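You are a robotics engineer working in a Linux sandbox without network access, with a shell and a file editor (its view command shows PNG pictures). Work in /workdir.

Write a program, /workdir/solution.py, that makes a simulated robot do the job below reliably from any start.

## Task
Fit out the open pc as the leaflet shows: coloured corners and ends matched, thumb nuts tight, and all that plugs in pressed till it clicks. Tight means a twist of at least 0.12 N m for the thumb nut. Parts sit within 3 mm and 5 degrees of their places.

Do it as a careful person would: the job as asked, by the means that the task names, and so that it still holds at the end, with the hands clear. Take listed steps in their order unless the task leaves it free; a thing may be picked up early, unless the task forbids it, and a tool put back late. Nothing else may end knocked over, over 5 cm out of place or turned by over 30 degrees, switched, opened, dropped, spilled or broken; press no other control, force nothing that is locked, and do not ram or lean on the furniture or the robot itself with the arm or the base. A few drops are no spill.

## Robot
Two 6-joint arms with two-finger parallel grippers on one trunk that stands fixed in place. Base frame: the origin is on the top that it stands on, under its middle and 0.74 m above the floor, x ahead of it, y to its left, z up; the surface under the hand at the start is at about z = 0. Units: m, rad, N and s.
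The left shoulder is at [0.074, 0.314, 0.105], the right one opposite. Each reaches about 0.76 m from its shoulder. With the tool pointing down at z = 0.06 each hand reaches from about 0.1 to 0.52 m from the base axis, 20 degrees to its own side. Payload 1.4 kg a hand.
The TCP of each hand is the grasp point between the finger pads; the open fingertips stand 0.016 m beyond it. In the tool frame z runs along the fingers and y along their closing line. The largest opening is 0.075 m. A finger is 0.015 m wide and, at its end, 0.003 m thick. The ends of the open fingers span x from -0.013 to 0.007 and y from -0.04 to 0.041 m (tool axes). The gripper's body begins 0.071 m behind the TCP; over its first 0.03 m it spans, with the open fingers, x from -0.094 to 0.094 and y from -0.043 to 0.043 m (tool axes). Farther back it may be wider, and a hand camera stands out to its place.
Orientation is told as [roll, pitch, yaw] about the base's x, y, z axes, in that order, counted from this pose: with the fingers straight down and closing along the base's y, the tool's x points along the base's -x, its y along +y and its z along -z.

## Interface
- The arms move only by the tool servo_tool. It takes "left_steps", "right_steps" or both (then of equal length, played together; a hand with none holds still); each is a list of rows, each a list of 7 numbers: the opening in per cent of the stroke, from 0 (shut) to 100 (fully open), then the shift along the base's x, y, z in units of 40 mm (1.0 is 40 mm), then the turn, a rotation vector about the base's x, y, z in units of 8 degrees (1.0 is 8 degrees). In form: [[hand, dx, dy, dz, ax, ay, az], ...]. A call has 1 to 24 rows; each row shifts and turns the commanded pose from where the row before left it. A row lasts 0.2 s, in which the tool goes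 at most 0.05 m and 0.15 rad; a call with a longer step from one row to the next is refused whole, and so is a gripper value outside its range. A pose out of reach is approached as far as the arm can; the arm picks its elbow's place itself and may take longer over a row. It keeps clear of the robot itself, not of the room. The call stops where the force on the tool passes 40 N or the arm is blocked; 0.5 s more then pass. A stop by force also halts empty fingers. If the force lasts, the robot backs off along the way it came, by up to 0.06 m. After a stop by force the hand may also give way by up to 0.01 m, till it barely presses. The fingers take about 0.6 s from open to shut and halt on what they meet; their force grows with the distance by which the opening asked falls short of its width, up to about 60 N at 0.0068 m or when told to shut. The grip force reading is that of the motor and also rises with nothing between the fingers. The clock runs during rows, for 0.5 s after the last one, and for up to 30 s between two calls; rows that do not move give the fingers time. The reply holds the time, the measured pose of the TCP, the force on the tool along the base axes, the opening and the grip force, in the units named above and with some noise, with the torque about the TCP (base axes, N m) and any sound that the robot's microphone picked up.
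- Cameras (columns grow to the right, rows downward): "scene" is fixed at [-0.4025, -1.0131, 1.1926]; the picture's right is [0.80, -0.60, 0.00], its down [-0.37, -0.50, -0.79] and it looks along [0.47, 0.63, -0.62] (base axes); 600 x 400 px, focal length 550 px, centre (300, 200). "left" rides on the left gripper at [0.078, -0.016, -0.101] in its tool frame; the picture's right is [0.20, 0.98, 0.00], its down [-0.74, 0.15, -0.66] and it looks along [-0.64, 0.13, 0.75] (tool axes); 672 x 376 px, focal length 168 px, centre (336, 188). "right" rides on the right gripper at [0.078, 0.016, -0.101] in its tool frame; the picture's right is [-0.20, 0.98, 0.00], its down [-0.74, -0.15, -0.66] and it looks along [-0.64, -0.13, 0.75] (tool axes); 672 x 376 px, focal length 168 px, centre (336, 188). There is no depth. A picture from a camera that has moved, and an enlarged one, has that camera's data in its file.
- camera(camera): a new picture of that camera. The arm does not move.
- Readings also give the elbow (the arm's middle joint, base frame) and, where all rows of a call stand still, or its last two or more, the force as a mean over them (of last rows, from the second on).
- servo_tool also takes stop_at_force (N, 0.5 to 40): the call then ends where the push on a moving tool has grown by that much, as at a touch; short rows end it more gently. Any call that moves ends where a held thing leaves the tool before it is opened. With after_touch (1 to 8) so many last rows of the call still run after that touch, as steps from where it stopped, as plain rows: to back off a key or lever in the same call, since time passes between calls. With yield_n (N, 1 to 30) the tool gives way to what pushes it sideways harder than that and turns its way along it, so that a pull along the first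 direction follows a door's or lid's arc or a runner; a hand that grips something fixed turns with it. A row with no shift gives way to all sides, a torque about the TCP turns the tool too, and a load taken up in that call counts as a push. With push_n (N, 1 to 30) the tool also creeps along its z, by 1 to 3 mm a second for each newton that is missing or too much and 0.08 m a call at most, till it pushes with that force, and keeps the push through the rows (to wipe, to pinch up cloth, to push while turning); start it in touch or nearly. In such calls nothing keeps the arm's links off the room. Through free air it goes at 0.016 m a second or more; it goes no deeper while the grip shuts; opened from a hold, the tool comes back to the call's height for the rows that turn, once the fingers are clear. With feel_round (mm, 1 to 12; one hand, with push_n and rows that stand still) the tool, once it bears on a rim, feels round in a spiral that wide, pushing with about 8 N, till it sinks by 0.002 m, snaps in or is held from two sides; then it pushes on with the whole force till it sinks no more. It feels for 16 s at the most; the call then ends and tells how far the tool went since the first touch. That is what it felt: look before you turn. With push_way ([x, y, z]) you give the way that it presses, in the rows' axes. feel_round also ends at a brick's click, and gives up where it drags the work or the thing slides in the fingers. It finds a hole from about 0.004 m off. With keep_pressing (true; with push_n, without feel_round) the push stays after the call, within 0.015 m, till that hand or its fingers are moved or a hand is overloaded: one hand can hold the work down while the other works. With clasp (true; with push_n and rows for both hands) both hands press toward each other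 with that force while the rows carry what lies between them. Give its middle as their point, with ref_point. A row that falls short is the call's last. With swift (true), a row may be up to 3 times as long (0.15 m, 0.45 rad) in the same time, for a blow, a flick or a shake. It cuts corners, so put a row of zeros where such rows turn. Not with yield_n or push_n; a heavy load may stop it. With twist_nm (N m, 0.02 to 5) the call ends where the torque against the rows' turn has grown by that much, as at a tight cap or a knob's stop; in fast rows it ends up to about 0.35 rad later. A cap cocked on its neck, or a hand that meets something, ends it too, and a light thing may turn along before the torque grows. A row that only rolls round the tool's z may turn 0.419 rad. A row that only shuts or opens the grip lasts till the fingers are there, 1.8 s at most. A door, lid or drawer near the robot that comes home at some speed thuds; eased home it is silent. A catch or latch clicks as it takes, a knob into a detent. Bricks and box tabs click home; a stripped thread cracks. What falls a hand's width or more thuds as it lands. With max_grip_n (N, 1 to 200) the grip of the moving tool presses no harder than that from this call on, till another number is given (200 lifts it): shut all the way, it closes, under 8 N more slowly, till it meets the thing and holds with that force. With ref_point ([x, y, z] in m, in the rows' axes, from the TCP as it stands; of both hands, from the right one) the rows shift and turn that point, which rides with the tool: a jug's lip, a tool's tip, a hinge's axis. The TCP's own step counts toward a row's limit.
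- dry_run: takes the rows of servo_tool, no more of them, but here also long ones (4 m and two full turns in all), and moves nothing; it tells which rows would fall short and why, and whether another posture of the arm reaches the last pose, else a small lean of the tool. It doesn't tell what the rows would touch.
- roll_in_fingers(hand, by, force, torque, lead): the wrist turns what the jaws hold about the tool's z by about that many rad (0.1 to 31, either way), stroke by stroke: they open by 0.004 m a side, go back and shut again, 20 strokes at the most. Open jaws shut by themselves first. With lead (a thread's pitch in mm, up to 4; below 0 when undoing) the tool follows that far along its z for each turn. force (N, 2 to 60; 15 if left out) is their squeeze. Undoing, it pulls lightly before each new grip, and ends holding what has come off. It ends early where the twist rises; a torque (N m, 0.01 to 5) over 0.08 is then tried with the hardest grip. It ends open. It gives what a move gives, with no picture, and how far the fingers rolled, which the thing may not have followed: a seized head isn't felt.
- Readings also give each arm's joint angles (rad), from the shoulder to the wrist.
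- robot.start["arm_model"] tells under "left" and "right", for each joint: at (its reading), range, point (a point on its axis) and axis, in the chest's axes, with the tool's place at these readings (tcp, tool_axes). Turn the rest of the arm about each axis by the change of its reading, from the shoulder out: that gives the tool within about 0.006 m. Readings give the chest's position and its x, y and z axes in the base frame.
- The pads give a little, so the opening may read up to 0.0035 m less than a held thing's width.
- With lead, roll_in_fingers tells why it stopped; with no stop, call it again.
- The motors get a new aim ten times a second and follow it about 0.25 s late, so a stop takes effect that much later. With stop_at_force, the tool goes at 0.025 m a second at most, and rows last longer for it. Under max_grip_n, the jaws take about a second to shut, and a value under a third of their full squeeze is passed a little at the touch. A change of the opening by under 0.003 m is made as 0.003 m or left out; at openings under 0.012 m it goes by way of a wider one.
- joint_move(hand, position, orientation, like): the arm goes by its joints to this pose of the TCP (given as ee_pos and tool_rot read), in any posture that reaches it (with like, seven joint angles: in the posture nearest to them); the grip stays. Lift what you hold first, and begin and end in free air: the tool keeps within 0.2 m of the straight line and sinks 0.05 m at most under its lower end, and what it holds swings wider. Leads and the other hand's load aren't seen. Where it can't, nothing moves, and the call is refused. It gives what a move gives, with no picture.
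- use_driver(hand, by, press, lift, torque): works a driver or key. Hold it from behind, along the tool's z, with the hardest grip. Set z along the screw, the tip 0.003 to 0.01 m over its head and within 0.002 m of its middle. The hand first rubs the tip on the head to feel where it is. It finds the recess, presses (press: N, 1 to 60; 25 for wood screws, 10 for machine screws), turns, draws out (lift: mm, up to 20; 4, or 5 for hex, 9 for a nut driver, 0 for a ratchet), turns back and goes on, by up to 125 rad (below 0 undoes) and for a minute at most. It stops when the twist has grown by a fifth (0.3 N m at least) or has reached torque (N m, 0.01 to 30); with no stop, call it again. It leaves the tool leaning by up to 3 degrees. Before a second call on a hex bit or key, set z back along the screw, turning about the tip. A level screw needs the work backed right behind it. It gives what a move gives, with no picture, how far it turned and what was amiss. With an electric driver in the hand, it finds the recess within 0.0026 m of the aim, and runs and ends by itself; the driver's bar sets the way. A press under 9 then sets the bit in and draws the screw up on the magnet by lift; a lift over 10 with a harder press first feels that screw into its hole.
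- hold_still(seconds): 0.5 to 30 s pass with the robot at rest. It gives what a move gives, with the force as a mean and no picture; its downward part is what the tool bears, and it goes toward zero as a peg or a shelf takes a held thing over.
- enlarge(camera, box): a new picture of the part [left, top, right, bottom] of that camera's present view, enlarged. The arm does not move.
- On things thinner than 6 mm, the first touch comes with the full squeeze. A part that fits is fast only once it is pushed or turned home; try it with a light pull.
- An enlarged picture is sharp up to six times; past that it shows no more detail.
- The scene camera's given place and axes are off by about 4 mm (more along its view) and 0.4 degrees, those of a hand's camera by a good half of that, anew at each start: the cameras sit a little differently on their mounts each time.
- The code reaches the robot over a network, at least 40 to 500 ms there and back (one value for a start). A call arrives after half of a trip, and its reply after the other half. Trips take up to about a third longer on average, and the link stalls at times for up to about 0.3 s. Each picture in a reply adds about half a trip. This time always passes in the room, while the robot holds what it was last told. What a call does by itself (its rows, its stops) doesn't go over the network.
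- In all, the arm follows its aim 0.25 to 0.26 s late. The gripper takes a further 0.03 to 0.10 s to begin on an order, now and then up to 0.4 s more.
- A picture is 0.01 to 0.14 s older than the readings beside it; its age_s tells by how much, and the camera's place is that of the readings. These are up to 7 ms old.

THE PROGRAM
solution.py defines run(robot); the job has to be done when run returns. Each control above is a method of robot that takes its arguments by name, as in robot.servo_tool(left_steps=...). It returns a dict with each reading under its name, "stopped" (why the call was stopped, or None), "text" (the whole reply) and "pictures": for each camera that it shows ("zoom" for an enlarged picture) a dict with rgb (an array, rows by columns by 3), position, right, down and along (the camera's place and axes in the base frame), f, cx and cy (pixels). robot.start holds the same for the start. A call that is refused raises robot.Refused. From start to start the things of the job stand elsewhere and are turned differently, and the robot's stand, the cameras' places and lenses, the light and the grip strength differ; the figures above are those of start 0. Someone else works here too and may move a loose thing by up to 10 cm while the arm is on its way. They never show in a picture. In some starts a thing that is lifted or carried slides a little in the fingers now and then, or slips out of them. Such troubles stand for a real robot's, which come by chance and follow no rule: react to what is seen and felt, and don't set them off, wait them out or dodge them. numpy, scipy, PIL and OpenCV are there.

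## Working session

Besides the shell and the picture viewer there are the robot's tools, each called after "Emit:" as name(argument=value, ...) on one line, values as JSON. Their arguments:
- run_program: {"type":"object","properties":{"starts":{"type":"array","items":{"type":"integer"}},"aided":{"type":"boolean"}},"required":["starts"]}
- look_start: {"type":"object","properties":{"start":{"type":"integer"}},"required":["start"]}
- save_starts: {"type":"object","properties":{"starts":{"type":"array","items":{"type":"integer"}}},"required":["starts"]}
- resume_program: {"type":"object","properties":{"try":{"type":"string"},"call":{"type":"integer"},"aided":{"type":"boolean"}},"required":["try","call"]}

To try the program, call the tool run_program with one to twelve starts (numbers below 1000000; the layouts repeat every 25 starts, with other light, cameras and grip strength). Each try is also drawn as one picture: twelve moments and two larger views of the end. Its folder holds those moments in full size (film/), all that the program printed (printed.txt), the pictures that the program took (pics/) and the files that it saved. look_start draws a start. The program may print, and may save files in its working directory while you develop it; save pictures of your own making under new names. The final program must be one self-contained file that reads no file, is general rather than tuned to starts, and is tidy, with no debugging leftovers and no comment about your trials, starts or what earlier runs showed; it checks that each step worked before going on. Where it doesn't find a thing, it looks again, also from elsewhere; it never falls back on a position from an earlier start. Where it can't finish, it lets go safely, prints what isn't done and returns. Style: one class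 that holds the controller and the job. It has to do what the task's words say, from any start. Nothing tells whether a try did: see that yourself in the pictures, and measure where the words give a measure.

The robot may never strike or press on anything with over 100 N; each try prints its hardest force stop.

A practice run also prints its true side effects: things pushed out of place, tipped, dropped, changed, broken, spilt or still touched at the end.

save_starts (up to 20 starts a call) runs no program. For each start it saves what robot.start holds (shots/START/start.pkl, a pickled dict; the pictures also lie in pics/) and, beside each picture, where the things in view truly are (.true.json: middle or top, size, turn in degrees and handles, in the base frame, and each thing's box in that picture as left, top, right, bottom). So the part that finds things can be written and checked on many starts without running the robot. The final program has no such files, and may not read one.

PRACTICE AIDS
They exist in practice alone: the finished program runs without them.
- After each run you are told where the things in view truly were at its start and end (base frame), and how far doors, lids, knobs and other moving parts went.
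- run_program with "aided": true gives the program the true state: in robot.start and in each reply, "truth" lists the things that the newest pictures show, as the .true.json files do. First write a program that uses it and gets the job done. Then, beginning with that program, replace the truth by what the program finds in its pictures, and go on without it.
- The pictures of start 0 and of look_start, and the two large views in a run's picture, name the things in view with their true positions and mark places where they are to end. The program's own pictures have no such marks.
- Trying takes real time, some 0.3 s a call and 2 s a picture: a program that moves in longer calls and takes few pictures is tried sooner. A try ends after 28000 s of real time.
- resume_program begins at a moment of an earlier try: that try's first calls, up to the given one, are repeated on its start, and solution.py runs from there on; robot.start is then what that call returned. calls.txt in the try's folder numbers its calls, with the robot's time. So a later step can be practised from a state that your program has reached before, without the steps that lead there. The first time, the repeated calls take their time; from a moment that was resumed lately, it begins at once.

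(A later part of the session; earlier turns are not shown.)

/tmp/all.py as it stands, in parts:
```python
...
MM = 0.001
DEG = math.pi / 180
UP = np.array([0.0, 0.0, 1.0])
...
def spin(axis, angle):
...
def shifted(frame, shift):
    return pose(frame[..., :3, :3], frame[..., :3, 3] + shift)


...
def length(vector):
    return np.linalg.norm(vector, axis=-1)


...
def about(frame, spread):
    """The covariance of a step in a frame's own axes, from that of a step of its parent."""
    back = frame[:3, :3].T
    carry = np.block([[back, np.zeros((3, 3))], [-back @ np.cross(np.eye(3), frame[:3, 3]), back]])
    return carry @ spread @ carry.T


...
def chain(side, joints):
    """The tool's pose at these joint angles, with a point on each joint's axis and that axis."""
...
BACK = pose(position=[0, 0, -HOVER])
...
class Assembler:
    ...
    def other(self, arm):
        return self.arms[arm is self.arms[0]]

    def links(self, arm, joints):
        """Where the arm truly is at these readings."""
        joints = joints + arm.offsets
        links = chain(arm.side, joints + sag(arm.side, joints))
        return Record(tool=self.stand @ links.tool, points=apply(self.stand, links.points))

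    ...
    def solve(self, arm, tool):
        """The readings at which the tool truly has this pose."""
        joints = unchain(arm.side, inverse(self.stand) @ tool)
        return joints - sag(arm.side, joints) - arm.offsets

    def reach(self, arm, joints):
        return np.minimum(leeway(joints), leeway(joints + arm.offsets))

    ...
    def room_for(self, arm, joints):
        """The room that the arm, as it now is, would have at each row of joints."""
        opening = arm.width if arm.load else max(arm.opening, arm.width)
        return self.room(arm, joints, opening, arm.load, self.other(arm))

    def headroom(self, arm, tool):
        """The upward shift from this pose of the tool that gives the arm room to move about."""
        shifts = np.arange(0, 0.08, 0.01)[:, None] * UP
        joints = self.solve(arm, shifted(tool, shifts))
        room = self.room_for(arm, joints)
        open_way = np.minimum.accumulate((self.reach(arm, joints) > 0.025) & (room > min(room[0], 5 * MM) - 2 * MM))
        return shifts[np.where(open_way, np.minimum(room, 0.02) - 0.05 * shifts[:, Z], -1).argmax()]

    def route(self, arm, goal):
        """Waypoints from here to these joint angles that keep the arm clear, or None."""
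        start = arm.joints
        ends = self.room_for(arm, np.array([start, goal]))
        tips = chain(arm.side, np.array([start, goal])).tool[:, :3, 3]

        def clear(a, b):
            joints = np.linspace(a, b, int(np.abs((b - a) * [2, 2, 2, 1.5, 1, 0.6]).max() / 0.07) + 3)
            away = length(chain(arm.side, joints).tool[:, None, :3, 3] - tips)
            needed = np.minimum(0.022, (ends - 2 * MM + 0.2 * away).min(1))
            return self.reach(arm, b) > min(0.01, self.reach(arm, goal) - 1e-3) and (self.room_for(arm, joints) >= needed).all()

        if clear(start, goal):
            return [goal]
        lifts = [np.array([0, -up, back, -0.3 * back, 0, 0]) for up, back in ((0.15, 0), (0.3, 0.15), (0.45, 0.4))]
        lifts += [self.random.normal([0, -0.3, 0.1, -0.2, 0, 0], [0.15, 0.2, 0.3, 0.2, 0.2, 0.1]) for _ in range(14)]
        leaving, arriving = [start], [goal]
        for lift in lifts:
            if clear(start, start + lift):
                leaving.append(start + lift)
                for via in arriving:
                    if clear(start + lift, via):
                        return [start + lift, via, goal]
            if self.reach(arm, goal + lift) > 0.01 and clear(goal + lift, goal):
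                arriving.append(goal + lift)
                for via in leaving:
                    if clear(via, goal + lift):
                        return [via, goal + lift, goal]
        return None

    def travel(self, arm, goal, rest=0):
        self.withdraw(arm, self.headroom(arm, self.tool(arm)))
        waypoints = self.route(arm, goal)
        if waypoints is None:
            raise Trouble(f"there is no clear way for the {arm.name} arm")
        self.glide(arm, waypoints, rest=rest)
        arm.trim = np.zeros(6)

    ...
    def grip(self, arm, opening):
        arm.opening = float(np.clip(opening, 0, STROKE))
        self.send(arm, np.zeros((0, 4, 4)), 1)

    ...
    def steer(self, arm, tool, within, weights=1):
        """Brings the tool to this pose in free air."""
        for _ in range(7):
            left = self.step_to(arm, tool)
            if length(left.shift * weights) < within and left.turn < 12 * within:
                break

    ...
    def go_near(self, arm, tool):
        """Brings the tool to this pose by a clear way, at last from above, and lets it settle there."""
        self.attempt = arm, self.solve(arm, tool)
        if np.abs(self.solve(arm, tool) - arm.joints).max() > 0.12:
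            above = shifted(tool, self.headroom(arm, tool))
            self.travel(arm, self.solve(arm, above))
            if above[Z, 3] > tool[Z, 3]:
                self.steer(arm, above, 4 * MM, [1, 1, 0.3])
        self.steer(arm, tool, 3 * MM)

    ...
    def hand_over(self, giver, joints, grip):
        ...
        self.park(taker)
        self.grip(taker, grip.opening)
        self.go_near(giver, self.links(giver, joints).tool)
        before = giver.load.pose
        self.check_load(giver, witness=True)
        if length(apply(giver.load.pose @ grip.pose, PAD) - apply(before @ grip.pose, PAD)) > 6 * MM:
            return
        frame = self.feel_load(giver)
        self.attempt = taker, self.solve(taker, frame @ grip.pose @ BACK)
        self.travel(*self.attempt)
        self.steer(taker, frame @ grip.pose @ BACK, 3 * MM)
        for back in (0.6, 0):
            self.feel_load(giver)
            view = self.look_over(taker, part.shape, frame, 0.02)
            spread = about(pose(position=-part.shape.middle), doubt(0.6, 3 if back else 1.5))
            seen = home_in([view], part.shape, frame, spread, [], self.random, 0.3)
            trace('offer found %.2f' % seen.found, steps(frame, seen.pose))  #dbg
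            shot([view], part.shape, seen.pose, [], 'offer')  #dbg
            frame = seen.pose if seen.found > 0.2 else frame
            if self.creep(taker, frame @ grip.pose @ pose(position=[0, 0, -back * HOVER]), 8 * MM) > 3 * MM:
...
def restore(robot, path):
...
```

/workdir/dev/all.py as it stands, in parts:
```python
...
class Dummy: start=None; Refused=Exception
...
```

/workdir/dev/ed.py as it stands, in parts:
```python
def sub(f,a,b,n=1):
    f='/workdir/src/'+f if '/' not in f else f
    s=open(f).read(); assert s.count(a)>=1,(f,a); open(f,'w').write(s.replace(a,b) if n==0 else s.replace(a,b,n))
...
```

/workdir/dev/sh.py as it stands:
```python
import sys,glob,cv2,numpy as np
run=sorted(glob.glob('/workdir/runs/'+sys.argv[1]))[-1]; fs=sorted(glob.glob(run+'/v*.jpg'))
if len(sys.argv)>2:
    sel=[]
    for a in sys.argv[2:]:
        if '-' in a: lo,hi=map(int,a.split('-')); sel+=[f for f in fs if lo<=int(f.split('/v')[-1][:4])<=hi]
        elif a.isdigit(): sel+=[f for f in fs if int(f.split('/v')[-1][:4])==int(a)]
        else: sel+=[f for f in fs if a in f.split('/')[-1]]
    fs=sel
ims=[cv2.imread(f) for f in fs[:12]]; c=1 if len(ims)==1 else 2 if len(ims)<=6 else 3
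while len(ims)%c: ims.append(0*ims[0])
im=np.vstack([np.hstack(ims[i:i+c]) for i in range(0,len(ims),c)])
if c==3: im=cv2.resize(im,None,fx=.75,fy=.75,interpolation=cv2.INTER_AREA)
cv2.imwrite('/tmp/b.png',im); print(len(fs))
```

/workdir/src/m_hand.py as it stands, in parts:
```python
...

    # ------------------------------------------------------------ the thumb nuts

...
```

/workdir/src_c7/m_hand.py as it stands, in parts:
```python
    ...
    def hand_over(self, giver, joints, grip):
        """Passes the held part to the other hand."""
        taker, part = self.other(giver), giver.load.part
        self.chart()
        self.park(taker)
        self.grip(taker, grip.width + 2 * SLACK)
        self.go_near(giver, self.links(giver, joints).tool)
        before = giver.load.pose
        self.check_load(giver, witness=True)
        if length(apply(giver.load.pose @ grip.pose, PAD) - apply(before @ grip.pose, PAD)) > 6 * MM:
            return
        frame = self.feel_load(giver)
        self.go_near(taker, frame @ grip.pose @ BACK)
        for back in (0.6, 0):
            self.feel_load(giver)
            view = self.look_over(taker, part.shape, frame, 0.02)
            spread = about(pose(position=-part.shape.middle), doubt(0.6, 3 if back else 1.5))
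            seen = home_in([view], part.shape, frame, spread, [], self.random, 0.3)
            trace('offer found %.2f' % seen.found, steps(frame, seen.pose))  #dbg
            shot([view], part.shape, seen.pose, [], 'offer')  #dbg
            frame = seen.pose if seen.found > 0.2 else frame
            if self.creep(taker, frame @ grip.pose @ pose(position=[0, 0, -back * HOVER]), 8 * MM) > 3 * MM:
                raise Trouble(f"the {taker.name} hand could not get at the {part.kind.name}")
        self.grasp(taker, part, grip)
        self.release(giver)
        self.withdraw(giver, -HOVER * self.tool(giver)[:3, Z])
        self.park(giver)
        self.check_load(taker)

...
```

```bash
cd /workdir; cat > /tmp/a1.py <<'E'
exec(open('/workdir/dev/all.py').read())
import re
np.set_printoptions(precision=2)
for run in (20,23,24,27,30,32,35,36):
    d='/workdir/runs/042_start%d'%run
    tr=[l for l in open(d+'/log.txt') if l.startswith('Trying')]
    fs=sorted(glob.glob(d+'/state_*trouble.pkl'))
    for f in fs:
        a=restore(Dummy(),f)
        if a.attempt is None: continue
        arm,goal=a.attempt
        if np.abs(goal-arm.joints).max()<0.3: continue
        e=a.room_for(arm,np.array([arm.joints,goal]))*1e3
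        r=a.route(arm,goal)
        print(run,f[-16:-12],arm.name,'load',bool(arm.load),'other load',bool(a.other(arm).load),'ends',e,'reach',a.reach(arm,arm.joints).round(2),a.reach(arm,goal).round(2),'route',r is not None, arm.joints, goal)
E
python3 /tmp/a1.py
```

```text
20 1008 right load False other load True ends [70.56  4.33] reach 0.4 0.43 route False [ 1.68 -1.14  2.36  1.05  2.26  1.53] [ 0.7  -0.57  2.5   0.26  0.74 -0.5 ]
20 1019 right load False other load True ends [54.12  4.44] reach 0.46 0.34 route False [ 1.37 -1.07  2.59  0.43  2.06  0.86] [ 0.65 -0.49  2.71 -0.42  0.73  0.05]
20 1031 right load False other load True ends [43.24  4.21] reach 0.51 0.36 route False [ 0.9  -1.03  2.32  0.56  2.08  0.49] [ 0.01 -0.15  1.85  1.09  0.67  1.22]
20 1043 right load False other load True ends [43.58  4.34] reach 0.2 0.48 route False [ 0.25 -0.92  2.86 -0.45  1.24  0.86] [ 0.58 -0.19  1.62  1.06  1.21 -1.33]
20 1055 right load False other load True ends [40.    4.52] reach 0.41 0.31 route False [ 1.25 -0.62  2.64 -0.16  2.23  0.99] [ 0.58  0.07  2.44 -0.82  0.62 -0.51]
20 1067 right load False other load True ends [56.69  4.75] reach 0.33 0.28 route False [ 0.72 -1.15  2.72  0.29  1.61  1.33] [ 0.46 -0.44  2.51 -0.06  0.59 -1.12]
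20 1427 left load True other load False ends [  5.   114.65] reach 0.08 0.45 route True [-0.41  1.08  0.53  1.26  1.03 -1.11] [ 0.8  -0.08  1.79  0.92  0.75 -1.18]
23 0246 right load False other load False ends [127.39  16.  ] reach 0.55 0.37 route False [1.22 0.04 1.77 0.69 2.29 1.38] [ 1.91 -0.09  2.38  1.16  2.03 -0.98]
23 0419 left load False other load False ends [55.96  8.  ] reach 0.09 0.46 route False [-0.69 -0.46  1.71  1.45  1.58  0.01] [1.58 0.56 1.35 1.07 2.11 1.31]
23 1991 right load False other load True ends [35.55  3.13] reach 0.3 0.47 route False [ 1.02 -1.23  2.71  0.3   2.18  0.98] [ 1.23 -0.35  2.15  0.71  2.33 -1.59]
24 1186 right load False other load True ends [96.7   4.47] reach 0.46 0.34 route False [ 1.73 -1.07  2.38  0.78  2.34  1.49] [ 0.81 -0.58  2.71 -0.41  0.81 -0.67]
24 1198 right load False other load True ends [45.92  4.16] reach 0.14 0.26 route False [ 1.58 -0.61  1.81  1.31  2.35  0.92] [ 0.31 -0.43  1.97  1.19  0.59 -1.22]
24 1210 right load False other load True ends [35.12  4.23] reach 0.15 0.45 route False [ 0.75 -0.72  2.9  -0.62  1.62  0.95] [ 0.62  0.18  1.47  1.    0.82 -1.3 ]
24 1222 right load False other load True ends [70.28  4.05] reach 0.34 0.35 route True [ 0.54 -1.2   2.63  0.09  1.51  0.48] [0.17 0.03 1.67 1.03 0.65 1.26]
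24 1366 right load False other load True ends [46.49  4.99] reach 0.21 0.46 route False [ 1.03 -0.57  2.84 -0.75  2.04  0.58] [0.42 0.24 1.64 0.96 0.79 1.58]
24 1378 right load False other load True ends [40.    4.45] reach 0.43 0.39 route False [ 1.55 -0.4   1.79  1.03  2.15  0.78] [ 0.69 -0.48  2.55 -0.16  0.69 -0.14]
24 1636 right load False other load True ends [50.83  2.83] reach 0.27 0.46 route False [ 1.4  -0.51  1.78  1.19  1.86  1.13] [ 1.73 -0.89  2.59  0.42  2.04 -1.27]
24 1649 right load False other load True ends [77.02  3.5 ] reach 0.09 0.57 route False [ 0.42  0.    1.27  1.36  1.23 -1.02] [0.16 0.16 1.75 0.7  0.87 0.31]
24 1663 right load False other load True ends [43.42  2.72] reach 0.25 0.43 route False [ 2.09 -1.12  2.23  1.21  2.07 -1.71] [ 2.01 -0.9   2.46  0.73  2.39 -1.21]
24 1677 right load False other load True ends [52.1   2.57] reach 0.53 0.38 route False [ 1.64 -0.69  2.08  0.87  2.3   0.91] [ 1.01 -0.8   2.54  0.32  1.27 -1.68]
24 1690 right load False other load True ends [44.97  2.75] reach 0.12 0.34 route False [ 0.29 -0.59  1.74  1.34  1.36  1.73] [ 0.05 -0.54  2.44  0.24  0.64  0.19]
24 1703 right load False other load True ends [43.83  3.02] reach 0.5 0.27 route False [ 0.07 -1.04  2.29  0.7   0.8   0.1 ] [ 0.26 -1.12  2.78 -0.06  0.99  0.8 ]
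24 1718 right load False other load True ends [89.35  2.41] reach 0.45 0.65 route True [ 0.63 -0.62  1.77  1.01  1.59  0.9 ] [ 0.65 -0.28  1.75  0.8   1.6   0.8 ]
24 1732 right load False other load True ends [72.3   3.07] reach 0.33 0.41 route False [ 1.15 -1.12  2.72  0.14  1.43 -1.72] [ 0.67  0.01  2.19 -0.34  0.71  0.79]
24 1746 right load False other load True ends [101.63   3.  ] reach 0.09 0.39 route True [ 0.21 -0.49  1.67  1.36  0.94 -1.55] [ 0.27  0.12  1.61  1.06  0.86 -0.05]
24 1759 right load False other load True ends [41.36  2.49] reach 0.31 0.49 route False [ 0.45 -0.43  1.93  1.15  1.04  1.6 ] [ 0.96 -0.83  2.56  0.11  1.48  0.55]
24 1790 right load False other load True ends [40.    3.23] reach 0.85 0.38 route False [ 1.5  -0.64  2.2   0.42  1.98 -0.49] [ 0.92 -0.38  2.67 -0.64  1.47  1.08]
24 1803 right load False other load True ends [42.19  3.17] reach 0.35 0.22 route False [ 1.   -0.25  1.61  1.1   1.89  1.02] [ 0.77 -0.71  2.56  0.19  1.27 -1.84]
27 0342 left load False other load False ends [-1.04 38.92] reach 0.14 0.31 route True [1.41 0.65 0.63 1.4  1.68 1.35] [ 0.66  0.47  1.53  1.09  2.11 -1.75]
27 1155 left load True other load False ends [ -1.49 136.41] reach 0.2 0.38 route True [0.53 0.14 1.63 0.53 0.5  1.6 ] [0.   0.06 1.65 1.05 0.68 1.16]
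27 1408 left load False other load False ends [-3.08 48.11] reach 0.5 0.17 route True [0.57 0.78 1.13 1.03 1.44 0.65] [0.53 0.88 0.79 1.37 1.37 0.64]
27 1414 left load False other load False ends [59.5  48.11] reach 0.1 0.17 route True [-0.7  -0.46  1.71  1.44  1.57  0.01] [0.53 0.88 0.79 1.37 1.37 0.64]
27 1470 left load False other load False ends [ 1.97 48.12] reach 0.33 0.17 route True [ 1.47  0.56  0.82  1.2   1.37 -0.26] [0.53 0.88 0.79 1.37 1.37 0.64]
27 1525 left load False other load False ends [-5.   48.11] reach 0.56 0.17 route True [1.42 0.52 1.01 0.95 1.59 1.31] [0.53 0.88 0.79 1.37 1.37 0.64]
27 2271 right load False other load True ends [59.62  3.13] reach 0.1 0.44 route False [-0.69 -0.46  1.72  1.44  1.57  0.  ] [ 1.36 -0.88  2.24  1.09  2.28 -1.54]
27 2283 right load False other load True ends [47.29  2.23] reach 0.29 0.33 route False [ 1.03 -0.37  1.81  1.05  1.93  1.74] [ 1.21 -0.29  2.14  0.5   2.   -1.73]
27 2297 right load False other load True ends [40.45  3.17] reach 0.14 0.71 route False [ 0.97 -0.43  1.74  1.4   1.06 -1.89] [ 1.51 -0.6   2.24  0.82  1.84 -1.34]
27 2312 right load False other load True ends [65.46  2.58] reach 0.1 0.52 route False [ 1.51 -0.9   1.91  1.44  1.84 -1.63] [ 0.62 -1.01  2.46  0.63  1.33  0.63]
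30 1064 left load False other load False ends [ 53.45 -48.46] reach 0.09 0.5 route False [-0.7  -0.46  1.71  1.45  1.57 -0.  ] [ 1.29  0.82  0.95  0.86  0.9  -0.82]
30 1168 left load False other load False ends [ 53.66 -63.58] reach 0.1 0.5 route False [-0.7  -0.47  1.72  1.43  1.57 -0.  ] [ 1.29  0.82  0.95  0.86  0.9  -0.82]
30 1411 right load False other load False ends [182.23   4.  ] reach 0.14 0.14 route False [0.76 0.35 1.12 1.4  1.29 1.39] [-0.35  0.13  2.34  1.39  1.47  1.55]
30 1417 right load False other load False ends [54.65  4.  ] reach 0.09 0.14 route False [-0.69 -0.47  1.71  1.44  1.57  0.01] [-0.35  0.13  2.34  1.39  1.47  1.55]
30 1422 right load False other load False ends [54.64  4.  ] reach 0.09 0.14 route True [-0.69 -0.47  1.71  1.44  1.57  0.01] [-0.35  0.13  2.34  1.39  1.47  1.55]
30 1427 right load False other load False ends [54.63  4.  ] reach 0.09 0.14 route True [-0.69 -0.47  1.71  1.44  1.57  0.01] [-0.35  0.13  2.34  1.39  1.47  1.55]
32 0764 right load True other load False ends [34.35 16.  ] reach 0.4 0.47 route False [ 2.1  -0.41  2.36  1.08  1.53 -0.86] [1.22 0.39 1.69 1.01 1.47 1.22]
32 0768 right load True other load False ends [35.92 19.9 ] reach 0.4 0.34 route False [ 2.1  -0.42  2.36  1.08  1.53 -0.86] [1.22 0.55 1.44 1.14 1.52 0.17]
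35 0922 right load False other load True ends [41.08  4.83] reach 0.19 0.3 route False [ 0.72 -0.21  1.51  1.33  1.89  1.85] [ 0.2  -0.37  2.64 -0.59  0.61  1.38]
36 1175 left load False other load False ends [54.24 40.26] reach 0.09 0.45 route True [-0.71 -0.47  1.72  1.44  1.57 -0.01] [0.02 0.29 1.72 0.99 2.09 1.6 ]
36 1586 left load True other load False ends [ 6.9  -8.11] reach 0.0 0.38 route True [-0.14  0.73  1.18  1.53  1.59 -0.1 ] [-0.14  0.41  1.56  1.15  1.55 -0.11]
36 1630 left load False other load True ends [51.94 19.01] reach 0.19 0.34 route True [ 0.75 -0.03  1.25  1.33  1.48 -1.83] [ 0.18  0.09  2.49 -0.99  0.68  1.71]
36 2257 right load False other load True ends [85.27  5.07] reach 0.2 0.44 route False [ 0.46  0.    1.49  1.33  0.78 -1.03] [ 1.44 -0.29  2.46 -0.04  2.4  -0.08]
36 2270 right load False other load True ends [48.06  4.86] reach 0.14 0.71 route False [ 0.68 -0.1   1.8   0.93  0.78 -1.92] [ 0.98 -0.23  2.34 -0.05  1.41 -0.3 ]
36 2283 right load False other load True ends [45.9   4.65] reach 0.15 0.59 route False [0.3  0.61 0.96 1.38 0.92 0.99] [ 0.75 -0.17  2.47 -0.43  1.4  -1.27]
36 2296 right load False other load True ends [54.46  4.81] reach 0.15 0.22 route False [0.6  0.07 1.33 1.37 0.86 1.07] [ 0.85 -0.34  2.83 -1.27  0.79 -0.73]
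```

```bash
cd /workdir; cp -r src src_c10; cat dev/ed.py; cat > /tmp/e1.py <<'E'
exec(open('/workdir/dev/ed.py').read())
s=open('src/g_robot.py').read()
i=s.index('    def headroom'); j=s.index('    def travel')
s=s[:i]+'''    def headroom(self, arm, tool):
        """The shift from this pose of the tool, upward or else backward, that gives the arm room to move about."""
        ways = np.r_[[UP], spin(Y, np.array([0, -35, -70, 35]) * DEG)[..., Z] @ -tool[:3, :3].T]
        shifts = ways[:, None] * np.arange(0, 0.1, 0.01)[:, None]
        joints = self.solve(arm, shifted(tool, shifts.reshape(-1, 3)))
        room, reach = (values.reshape(len(ways), -1) for values in (self.room_for(arm, joints), self.reach(arm, joints)))
        open_way = np.minimum.accumulate((reach > 0.025) & (room > min(room[0, 0], 5 * MM) - 2 * MM), 1)
        worth = np.minimum(room, 0.02) - 0.05 * length(shifts) * (3 - 2 * (ways == UP).all(1, keepdims=True))
        return shifts.reshape(-1, 3)[np.where(open_way, worth, -1).argmax()]

    def route(self, arm, goal):
        """Waypoints from here to these joint angles that keep the arm clear, or None; ways are grown from both ends."""
        start = arm.joints
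        ends = self.room_for(arm, np.array([start, goal]))
        tips = chain(arm.side, np.array([start, goal])).tool[:, :3, 3]

        def clear(a, b):
            joints = np.linspace(a, b, int(np.abs((b - a) * [2, 2, 2, 1.5, 1, 0.6]).max() / 0.07) + 3)
            away = length(chain(arm.side, joints).tool[:, None, :3, 3] - tips)
            needed = np.minimum(0.022, (ends - 2 * MM + 0.2 * away).min(1))
            return all((self.room_for(arm, joints[k::3]) >= needed[k::3]).all() for k in range(3))

        if self.reach(arm, goal) < -0.01:
            return None
        if clear(start, goal):
            return [goal]
        leaving, arriving = [[start]], [[goal]]
        for k in range(160):
            own, others = (leaving, arriving) if k % 2 else (arriving, leaving)
            way = own[self.random.integers(len(own)) * (k > 12)]
            lifts = self.random.normal([0, -0.25, 0.1, -0.2, 0, 0], [0.25, 0.2, 0.3, 0.25, 0.25, 0.2], (6, 6))
            vias = way[-1] + lifts * self.random.uniform(0.3, 1.2)
            vias = vias[self.reach(arm, vias) > 0.01]
            via = vias[np.minimum(self.room_for(arm, vias), 0.06).argmax()] if len(vias) else way[-1]
            if len(vias) and clear(way[-1], via):
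                own.append(way + [via])
                for rest in [others[0]] + sorted(others[1:], key=lambda rest: length(rest[-1] - via))[:3]:
                    if clear(via, rest[-1]):
                        return (own[-1] + rest[::-1])[::1 if k % 2 else -1][1:]
        return None

'''+s[j:]
open('src/g_robot.py','w').write(s)
sub('src/k_work.py','''            if above[Z, 3] > tool[Z, 3]:
''','''            if (above != tool).any():
''')
sub('src/k_work.py','''by a clear way, at last from above, and''','''by a clear way, the last of it slowly, and''')
sub('src/m_hand.py','''        self.attempt = taker, self.solve(taker, frame @ grip.pose @ BACK)
        self.travel(*self.attempt)
        self.steer(taker, frame @ grip.pose @ BACK, 3 * MM)
''','''        self.go_near(taker, frame @ grip.pose @ BACK)
''')
E
python3 /tmp/e1.py; cat > /tmp/a1.py <<'E'
exec(open('/workdir/dev/all.py').read())
import re
np.set_printoptions(precision=2)
for run in (20,23,24,27,30,32,35,36):
    d='/workdir/runs/042_start%d'%run
    fs=sorted(glob.glob(d+'/state_*trouble.pkl'))
    for f in fs:
        a=restore(Dummy(),f)
        if a.attempt is None: continue
        arm,goal=a.attempt
        if np.abs(goal-arm.joints).max()<0.3: continue
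        tool=a.links(arm,goal).tool; t=time.process_time()
        h=a.headroom(arm,tool); t1=time.process_time()-t; goal=a.solve(arm,shifted(tool,h))
        e=a.room_for(arm,np.array([arm.joints,goal]))*1e3
        t=time.process_time(); r=a.route(arm,goal); t=time.process_time()-t
        print(run,f[-16:-12],arm.name,'h',h@tool[:3,:3]*1e3,'ends',e,'route',r and len(r),'%.2f %.2f'%(t1,t))
E
python3 /tmp/a1.py
```

```text
def sub(f,a,b,n=1):
    f='/workdir/src/'+f if '/' not in f else f
    s=open(f).read(); assert s.count(a)>=1,(f,a); open(f,'w').write(s.replace(a,b) if n==0 else s.replace(a,b,n))
def between(f,a,b,new):
    f='/workdir/src/'+f if '/' not in f else f
    s=open(f).read(); i=s.index(a); j=s.index(b,i+1) if b else len(s); open(f,'w').write(s[:i]+new+s[j:])
20 1008 right h [-55.15  -1.63 -23.57] ends [70.56 26.59] route 1 0.04 0.03
20 1019 right h [ 22.94  -0.   -32.77] ends [54.12 18.77] route 2 0.02 0.96
20 1031 right h [-22.94   0.   -32.77] ends [43.24 20.56] route 2 0.04 0.08
20 1043 right h [-22.94   0.   -32.77] ends [43.58 20.86] route 2 0.02 0.09
20 1055 right h [-22.94   0.   -32.77] ends [40.   20.76] route 2 0.02 0.05
20 1067 right h [-22.94  -0.   -32.77] ends [56.69 20.27] route 1 0.03 0.02
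20 1427 left h [0. 0. 0.] ends [  5.   114.65] route 2 0.03 0.18
23 0246 right h [ 10.33  -0.   -17.13] ends [127.39  20.43] route 3 0.01 0.14
23 0419 left h [0. 0. 0.] ends [55.96  8.  ] route 2 0.02 0.08
23 1991 right h [ -0.   0. -40.] ends [35.55 23.17] route 2 0.03 0.11
24 1186 right h [-22.94   0.   -32.77] ends [96.7  18.76] route 2 0.02 0.05
24 1198 right h [-41.85  -0.25 -27.36] ends [45.92 22.46] route 2 0.02 0.06
24 1210 right h [  0.   0. -40.] ends [35.12 22.39] route 2 0.04 0.10
24 1222 right h [-22.94   0.   -32.77] ends [70.28 26.3 ] route 2 0.02 0.08
24 1366 right h [  0.   0. -40.] ends [46.49 26.15] route 3 0.02 0.15
24 1378 right h [-22.94  -0.   -32.77] ends [40.   20.54] route 2 0.02 0.06
24 1636 right h [  0.  -0. -40.] ends [50.83 23.55] route 1 0.03 0.02
24 1649 right h [ -0.  -0. -40.] ends [77.02 22.7 ] route 1 0.03 0.02
24 1663 right h [  0.  -0. -40.] ends [43.42 24.7 ] route 1 0.02 0.02
24 1677 right h [  0.   0. -40.] ends [52.1 21.2] route 1 0.02 0.02
24 1690 right h [ -0.   0. -40.] ends [44.97 23.44] route 1 0.02 0.02
24 1703 right h [ 22.94   0.   -32.77] ends [43.83 20.27] route 1 0.02 0.02
24 1718 right h [  0.  -0. -40.] ends [89.35 21.61] route 1 0.02 0.02
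24 1732 right h [ -0.  -0. -40.] ends [72.3  23.25] route 1 0.04 0.03
24 1746 right h [  0.   0. -40.] ends [101.63  24.17] route 1 0.02 0.02
24 1759 right h [  0.   0. -40.] ends [41.36 24.65] route 1 0.02 0.02
24 1790 right h [ -0.   0. -40.] ends [40.   23.35] route 2 0.02 0.05
24 1803 right h [  0.   0. -40.] ends [42.19 20.96] route 1 0.02 0.03
27 0342 left h [0. 0. 0.] ends [-1.04 38.92] route 1 0.01 0.01
27 1155 left h [0. 0. 0.] ends [ -1.49 136.41] route 1 0.02 0.02
27 1408 left h [0. 0. 0.] ends [-3.08 48.11] route 1 0.01 0.01
27 1414 left h [0. 0. 0.] ends [59.5  48.11] route 1 0.01 0.01
27 1470 left h [0. 0. 0.] ends [ 1.97 48.12] route 1 0.01 0.02
27 1525 left h [0. 0. 0.] ends [-5.   48.11] route 2 0.01 0.07
27 2271 right h [ -0.  -0. -40.] ends [59.62 23.02] route 2 0.02 0.09
27 2283 right h [ -0.   0. -40.] ends [47.29 21.78] route 1 0.02 0.03
27 2297 right h [  0.  -0. -40.] ends [40.45 23.65] route 1 0.02 0.02
27 2312 right h [  0.   0. -40.] ends [65.46 23.14] route 2 0.02 0.14
30 1064 left h [ 56.38  -0.   -20.52] ends [53.45 -4.17] route 7 0.02 2.81
30 1168 left h [-42.18  -0.   -42.67] ends [ 53.66 -45.68] route None 0.01 5.34
30 1411 right h [0. 0. 0.] ends [182.23   4.  ] route 3 0.01 1.56
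30 1417 right h [0. 0. 0.] ends [54.65  4.  ] route 2 0.01 0.43
30 1422 right h [0. 0. 0.] ends [54.64  4.  ] route 2 0.01 0.11
30 1427 right h [0. 0. 0.] ends [54.63  4.  ] route 2 0.01 0.02
32 0764 right h [-11.47   0.   -16.38] ends [34.35 26.  ] route 6 0.02 2.25
32 0768 right h [0. 0. 0.] ends [35.92 19.9 ] route 6 0.02 1.50
35 0922 right h [-22.94   0.   -32.77] ends [41.08 26.62] route 2 0.05 0.07
36 1175 left h [0. 0. 0.] ends [54.24 40.26] route 1 0.01 0.01
36 1586 left h [ -0.73   0.03 -29.99] ends [ 6.9  21.89] route 1 0.07 0.02
36 1630 left h [0. 0. 0.] ends [51.94 19.01] route 2 0.02 0.09
36 2257 right h [ 22.94   0.   -32.77] ends [85.27 26.68] route 3 0.03 0.16
36 2270 right h [ 22.94   0.   -32.77] ends [48.06 22.13] route 2 0.02 0.15
36 2283 right h [ 22.94   0.   -32.77] ends [45.9 23.2] route 2 0.03 0.09
36 2296 right h [ 11.47   0.   -16.38] ends [54.46 18.54] route 1 0.02 0.05
```

```bash
cd /workdir; python3 - <<'E'
exec(open('/workdir/dev/ed.py').read())
sub('g_robot.py','if self.reach(arm, goal) < -0.01:','if self.reach(arm, goal) < -0.01 or ends[1] < -3 * MM:')
E
for r in 20 21 22 23 24 27 30 32 35 36 43 44; do echo "-- $r"; awk '/^==/{p=($2 ~ /^2\./)} p' runs/042_start$r/log.txt | grep -E "load|touch|stirred|  seen|seated|pressed|Trying" | sed 's/thumb nut //; s/  */ /g; s/Trying again: the //; s/views /v/; s/found //; s/width /w/; s/peck.*//' | cut -c1-75 | awk 'BEGIN{ORS=""} /seated|^[a-z]/{print $0 "\n"; next} {print $0 " | "}' | head -0; done; for r in 21 36; do awk '/^==/{p=($2 ~ /^2\.[01]/)} p' runs/042_start$r/log.txt | grep -vE "register|stroke|anchored" | sed 's/thumb nut //; s/  */ /g' | cut -c1-120 | head -48; done
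```

```text
-- 20
-- 21
-- 22
-- 23
-- 24
-- 27
-- 30
-- 32
-- 35
-- 36
-- 43
-- 44
== 2.0 thumb nut
[215] plan holds [0, 7] ends [0.7 0.6] cost 6.3 right hand_over
[215] plan holds [0, 1] ends [0.7 0.6] cost 10.9 right hand_over
[215] plan holds [0, 0] ends [0.7 0.6] cost inf
[215] plan holds [3, 7] ends [0.7 0.6] cost 5.4 left insert
[215] plan holds [0, 2] ends [0.7 0.6] cost 7.7 right hand_over
[222] inspect found 0.67 look 0.50 [ 0.1 0.4 0.3 -1.2 -0.5 -1.5] at [ 120. -259.7 6.4] rivals 0.19
[242] load views 1 found 0.61 width 15.6 [-0. 0.2 0.1 -1.5 -0.2 -1.7]
[242] plan holds [1] ends [0.7 0.6] cost 1.7 left insert
[249] load views 2 found 0.49 width 15.6 [ 0. -0.8 0. 0. -0. 0.1]
[252] load views 2 found 0.45 width 15.6 [-0.1 -0.3 0.1 0. -0.1 -0.1]
[267] touch [ 0.2 -0.3 0.3 0.8 0.6 3.1] F [-5.9 3.1 8. ] 
[267] seen [ 0.2 -0.3 0.3 0.8 0.6 3.1] height 3.2 peck [0. 0.]
[268] press 8 moved [-1.6 -0.5 -0.6] F [2.2 0.6 9.1]
[268] pressed 8 F [2.2 0.6 9.1] silent
[273] seated views 2 found 0.44 [ 0.2 -0.1 0.2 0.2 -0.2 4.8]
[328] STOPPED stopped in row 11 (right hand): the torque grew by the amount asked; the commanded pose is now the measure
[334] STOPPED stopped in row 4 (right hand): the torque grew by the amount asked; the commanded pose is now the measured
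[337] tightened: left -0.1 stops 2
[341] seated views 2 found 0.48 [ 0.3 0.1 -0.1 0.1 0.2 -0.5]
== 2.1 thumb nut
[341] plan holds [0, 7] ends [0.6 0.7] cost 6.1 right hand_over
[341] plan holds [0, 1] ends [0.6 0.7] cost 11.1 right hand_over
[341] plan holds [0, 2] ends [0.6 0.7] cost 7.5 right hand_over
[346] inspect found 0.53 look 0.58 [-0.5 -1.5 -0.1 0.9 2.3 2.5] at [ 314.4 -419. 12.8] rivals 0.08
[355] load views 1 found 0.52 width 9.7 [ 0. 0.4 0.4 -0.7 0.3 0.1]
[355] plan holds [1] ends [0.6 0.7] cost 5.9 right hand_over
[362] load views 2 found 0.60 width 9.7 [ 0. -0.6 -0.1 -0.2 -0.1 0.3]
[366] offer found 0.43 [-0.2 0.7 -0. 0.2 -0.1 0.4]
[370] offer found 0.46 [-0. 0.2 -0. 0.2 -0.4 0.1]
[378] load views 1 found 0.52 width 15.6 [-0.1 0.2 0. -1.1 -0.3 -0.4]
[378] plan holds [1] ends [0.6 0.7] cost 0.6 left insert
[385] load views 2 found 0.39 width 15.6 [-0.1 0.8 0.1 -0.3 -0.1 0. ]
[389] load views 2 found 0.38 width 15.6 [-0.1 0.2 0. -0.1 -0. 0. ]
[405] touch [-0. 0.3 0.1 -0.2 0. 3.7] F [-0.9 0.4 7.8] 
[405] seen [-0. 0.3 0.1 -0.2 0. 3.7] height 3.7 peck [0. 0.]
[406] press 8 moved [-0.6 1. -0.6] F [-1.4 1.6 8.2]
[406] pressed 8 F [-1.4 1.6 8.2] silent
[411] seated views 2 found 0.51 [-0.3 -0. 0.3 -0.1 0.1 4.5]
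[481] STOPPED stopped in row 5 (left hand): the torque grew by the amount asked; the commanded pose is now the measured 
[488] STOPPED stopped in row 4 (left hand): the torque grew by the amount asked; the commanded pose is now the measured 
[491] tightened: left -0.4 stops 2
[496] seated views 2 found 0.43 [ 0.1 0. -0. 0.2 -0. -0.7]
== 2.0 thumb nut
[213] plan holds [10, 13] ends [0.4 inf] cost 5.9 right hand_over
[213] plan holds [0, 0] ends [0.4 inf] cost inf
[213] plan holds [0, 0] ends [0.4 inf] cost inf
[213] plan holds [0, 0] ends [0.4 inf] cost inf
[213] plan holds [0, 0] ends [0.4 inf] cost inf
[213] plan holds [3, 0] ends [0.4 inf] cost 2.4 left insert
[219] inspect found 0.58 look 0.45 [-0.1 -1. -0.1 0.7 0.6 3.1] at [169.5 321.1 5. ] rivals 0.24
[228] load views 1 found 0.61 width 15.6 [ 0. 0.1 -0. 0.1 -0. -0.4]
[228] plan holds [1] ends [0.4 inf] cost 1.3 left insert
[235] load views 2 found 0.42 width 15.6 [ 0. -0.1 -0.1 0. -0. -0.1]
[238] load views 2 found 0.38 width 15.6 [-0.1 -0.6 0.1 -0.1 0.1 -0.1]
[248] touch [ 0.1 -0.4 0.3 0.6 1.5 3.8] F [-2.9 -1.8 5.4] 
[248] seen [ 0.1 -0.4 0.3 0.6 1.5 3.8] height 3.8 peck [0. 0.]
[249] press 8 moved [-0.2 -2. -1.3] F [-1.1 -0.3 7.8]
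[249] pressed 8 F [-1.1 -0.3 7.8] silent
[254] seated views 2 found 0.34 [ 0.1 -0.3 -0.5 0.5 0.2 4.8]
[295] STOPPED stopped in row 15 (left hand): the torque grew by the amount asked; the commanded pose is now the measured
[300] STOPPED stopped in row 3 (left hand): the torque grew by the amount asked; the commanded pose is now the measured 
[303] tightened: left -0.1 stops 2
[308] seated views 2 found 0.37 [-0.7 -0.5 0.2 0.3 0. -0.6]
== 2.1 thumb nut
[308] plan holds [10, 13] ends [0.4 inf] cost 6.1 right hand_over
[308] plan holds [0, 0] ends [0.4 inf] cost inf
[308] plan holds [0, 0] ends [0.4 inf] cost inf
[308] plan holds [0, 0] ends [0.4 inf] cost inf
[308] plan holds [0, 0] ends [0.4 inf] cost inf
[314] inspect found 0.00 look 0.00 [-0.2 0.1 0. -0.2 -1.2 -0.5] at [165.2 139.9 5.5] rivals 0.16 0.99
Trying again: the is not where it was.
[334] look_for 4 [231.9 217.5 5.4] up [-1. 0. 0.1] merit 0.41
[334] plan holds [5, 0] ends [0.4 inf] cost 10.5 left hand_over
[334] plan holds [0, 0] ends [0.4 inf] cost inf
[334] plan holds [1, 0] ends [0.5 inf] cost 9.2 left insert
[334] plan holds [0, 0] ends [0.5 inf] cost inf
[334] plan holds [0, 0] ends [0.4 inf] cost inf
[339] inspect found 0.33 look 0.44 [ 0.9 1.2 -1.5 -3.4 -2.4 -2.3] at [683.8 105.2 8.5] rivals 0.09 0.97
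[350] closed width 17.6 for 16.6
[352] load views 1 found 0.46 width 17.6 [-1.4 8.9 -1.2 -2.2 4.1 8.3]
[352] plan holds [1] ends [0.5 inf] cost 0.9 left insert
[358] load views 2 found 0.33 width 15.2 [-1.8 -5.1 -0.6 4.6 -3.4 -6.3]
[363] load views 2 found 0.39 width 15.2 [-0.2 -1.6 -0.1 0.7 -0.1 -0.3]
[385] touch [-0.3 -0.1 -0. 0.8 -1.1 3.3] F [ 0.6 -0.3 5.4] 
[385] seen [-0.3 -0.1 -0. 0.8 -1.1 3.3] height 3.4 peck [0. 0.]
[386] press 8 moved [-1.9 -0.5 -0.6] F [0.3 0.7 7.3]
[386] pressed 8 F [0.3 0.7 7.3] silent
[391] seated views 2 found 0.10 [ -3.2 -13.8 0.2 -16.5 14.4 -2. ]
Trying again: the is not to be seen in its seat.
[410] look_for 4 [441.2 371.2 33.4] up [-0.9 0. -0.4] merit 0.18
```

```bash
cd /workdir; python3 dev/sh.py 042_start36 385-412; grep -n "register" runs/042_start36/log.txt | awk -F'[][]' '$2>355 && $2<395' | cut -c1-120
```

```text
4
114:[357]    register left found 0.39 [ 0.1 -0.1 -0.1] [ 1.3 -1.1 -0.9]
115:[358]    register right found 0.42 [ 0.1 -0.1 -0. ] [ 0.9  0.8 -0.8]
117:[362]    register left found 0.38 [ 0.1 -0.2 -0.1] [ 2.  -1.2 -1.2]
118:[363]    register right found 0.38 [ 0.1 -0.1  0. ] [ 0.8  1.  -1. ]
124:[390]    register left found 0.41 [ 0.  -0.3 -0.1] [ 2.2 -1.6 -0.9]
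125:[391]    register right found 0.39 [ 0.1 -0.1  0.1] [ 0.5  1.6 -0.5]
```

View /tmp/b.png

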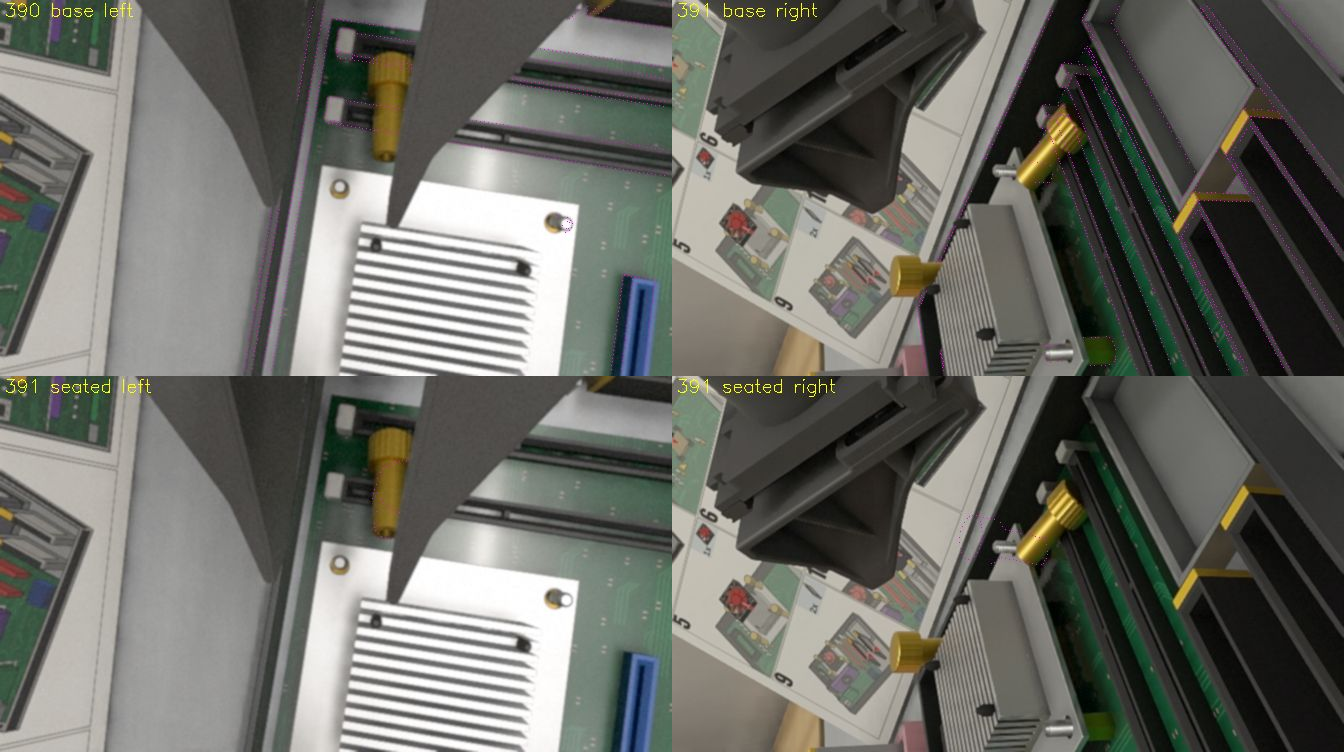

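```bash
cd /workdir; python3 dev/sh.py 042_start36 352 358 363;  sed -n 108,128p runs/042_start36/log.txt | cut -c1-140
```

```text
7
[334] plan thumb nut holds [0, 0] ends [0.5 inf] cost inf
[334] plan thumb nut holds [0, 0] ends [0.4 inf] cost inf
[339] inspect thumb nut found 0.33 look 0.44 [ 0.9  1.2 -1.5 -3.4 -2.4 -2.3] at [683.8 105.2   8.5] rivals 0.09 0.97
[350] closed width 17.6 for 16.6
[352] load thumb nut views 1 found 0.46 width 17.6 [-1.4  8.9 -1.2 -2.2  4.1  8.3]
[352] plan thumb nut holds [1] ends [0.5 inf] cost 0.9 left insert
[357]    register left found 0.39 [ 0.1 -0.1 -0.1] [ 1.3 -1.1 -0.9]
[358]    register right found 0.42 [ 0.1 -0.1 -0. ] [ 0.9  0.8 -0.8]
[358] load thumb nut views 2 found 0.33 width 15.2 [-1.8 -5.1 -0.6  4.6 -3.4 -6.3]
[362]    register left found 0.38 [ 0.1 -0.2 -0.1] [ 2.  -1.2 -1.2]
[363]    register right found 0.38 [ 0.1 -0.1  0. ] [ 0.8  1.  -1. ]
[363] load thumb nut views 2 found 0.39 width 15.2 [-0.2 -1.6 -0.1  0.7 -0.1 -0.3]
[385] touch [-0.3 -0.1 -0.   0.8 -1.1  3.3] F [ 0.6 -0.3  5.4] 
[385]   seen [-0.3 -0.1 -0.   0.8 -1.1  3.3] height 3.4 peck [0. 0.]
[386]    press 8 moved [-1.9 -0.5 -0.6] F [0.3 0.7 7.3]
[386] pressed 8 F [0.3 0.7 7.3] silent
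[390]    register left found 0.41 [ 0.  -0.3 -0.1] [ 2.2 -1.6 -0.9]
[391]    register right found 0.39 [ 0.1 -0.1  0.1] [ 0.5  1.6 -0.5]
[391] seated thumb nut views 2 found 0.10 [ -3.2 -13.8   0.2 -16.5  14.4  -2. ]
Trying again: the thumb nut is not to be seen in its seat.
[393] anchored [-0.1 -0.   0.1 -0.5  0.2 -0.3] F [ 0.5 -0.9  0.1]
```

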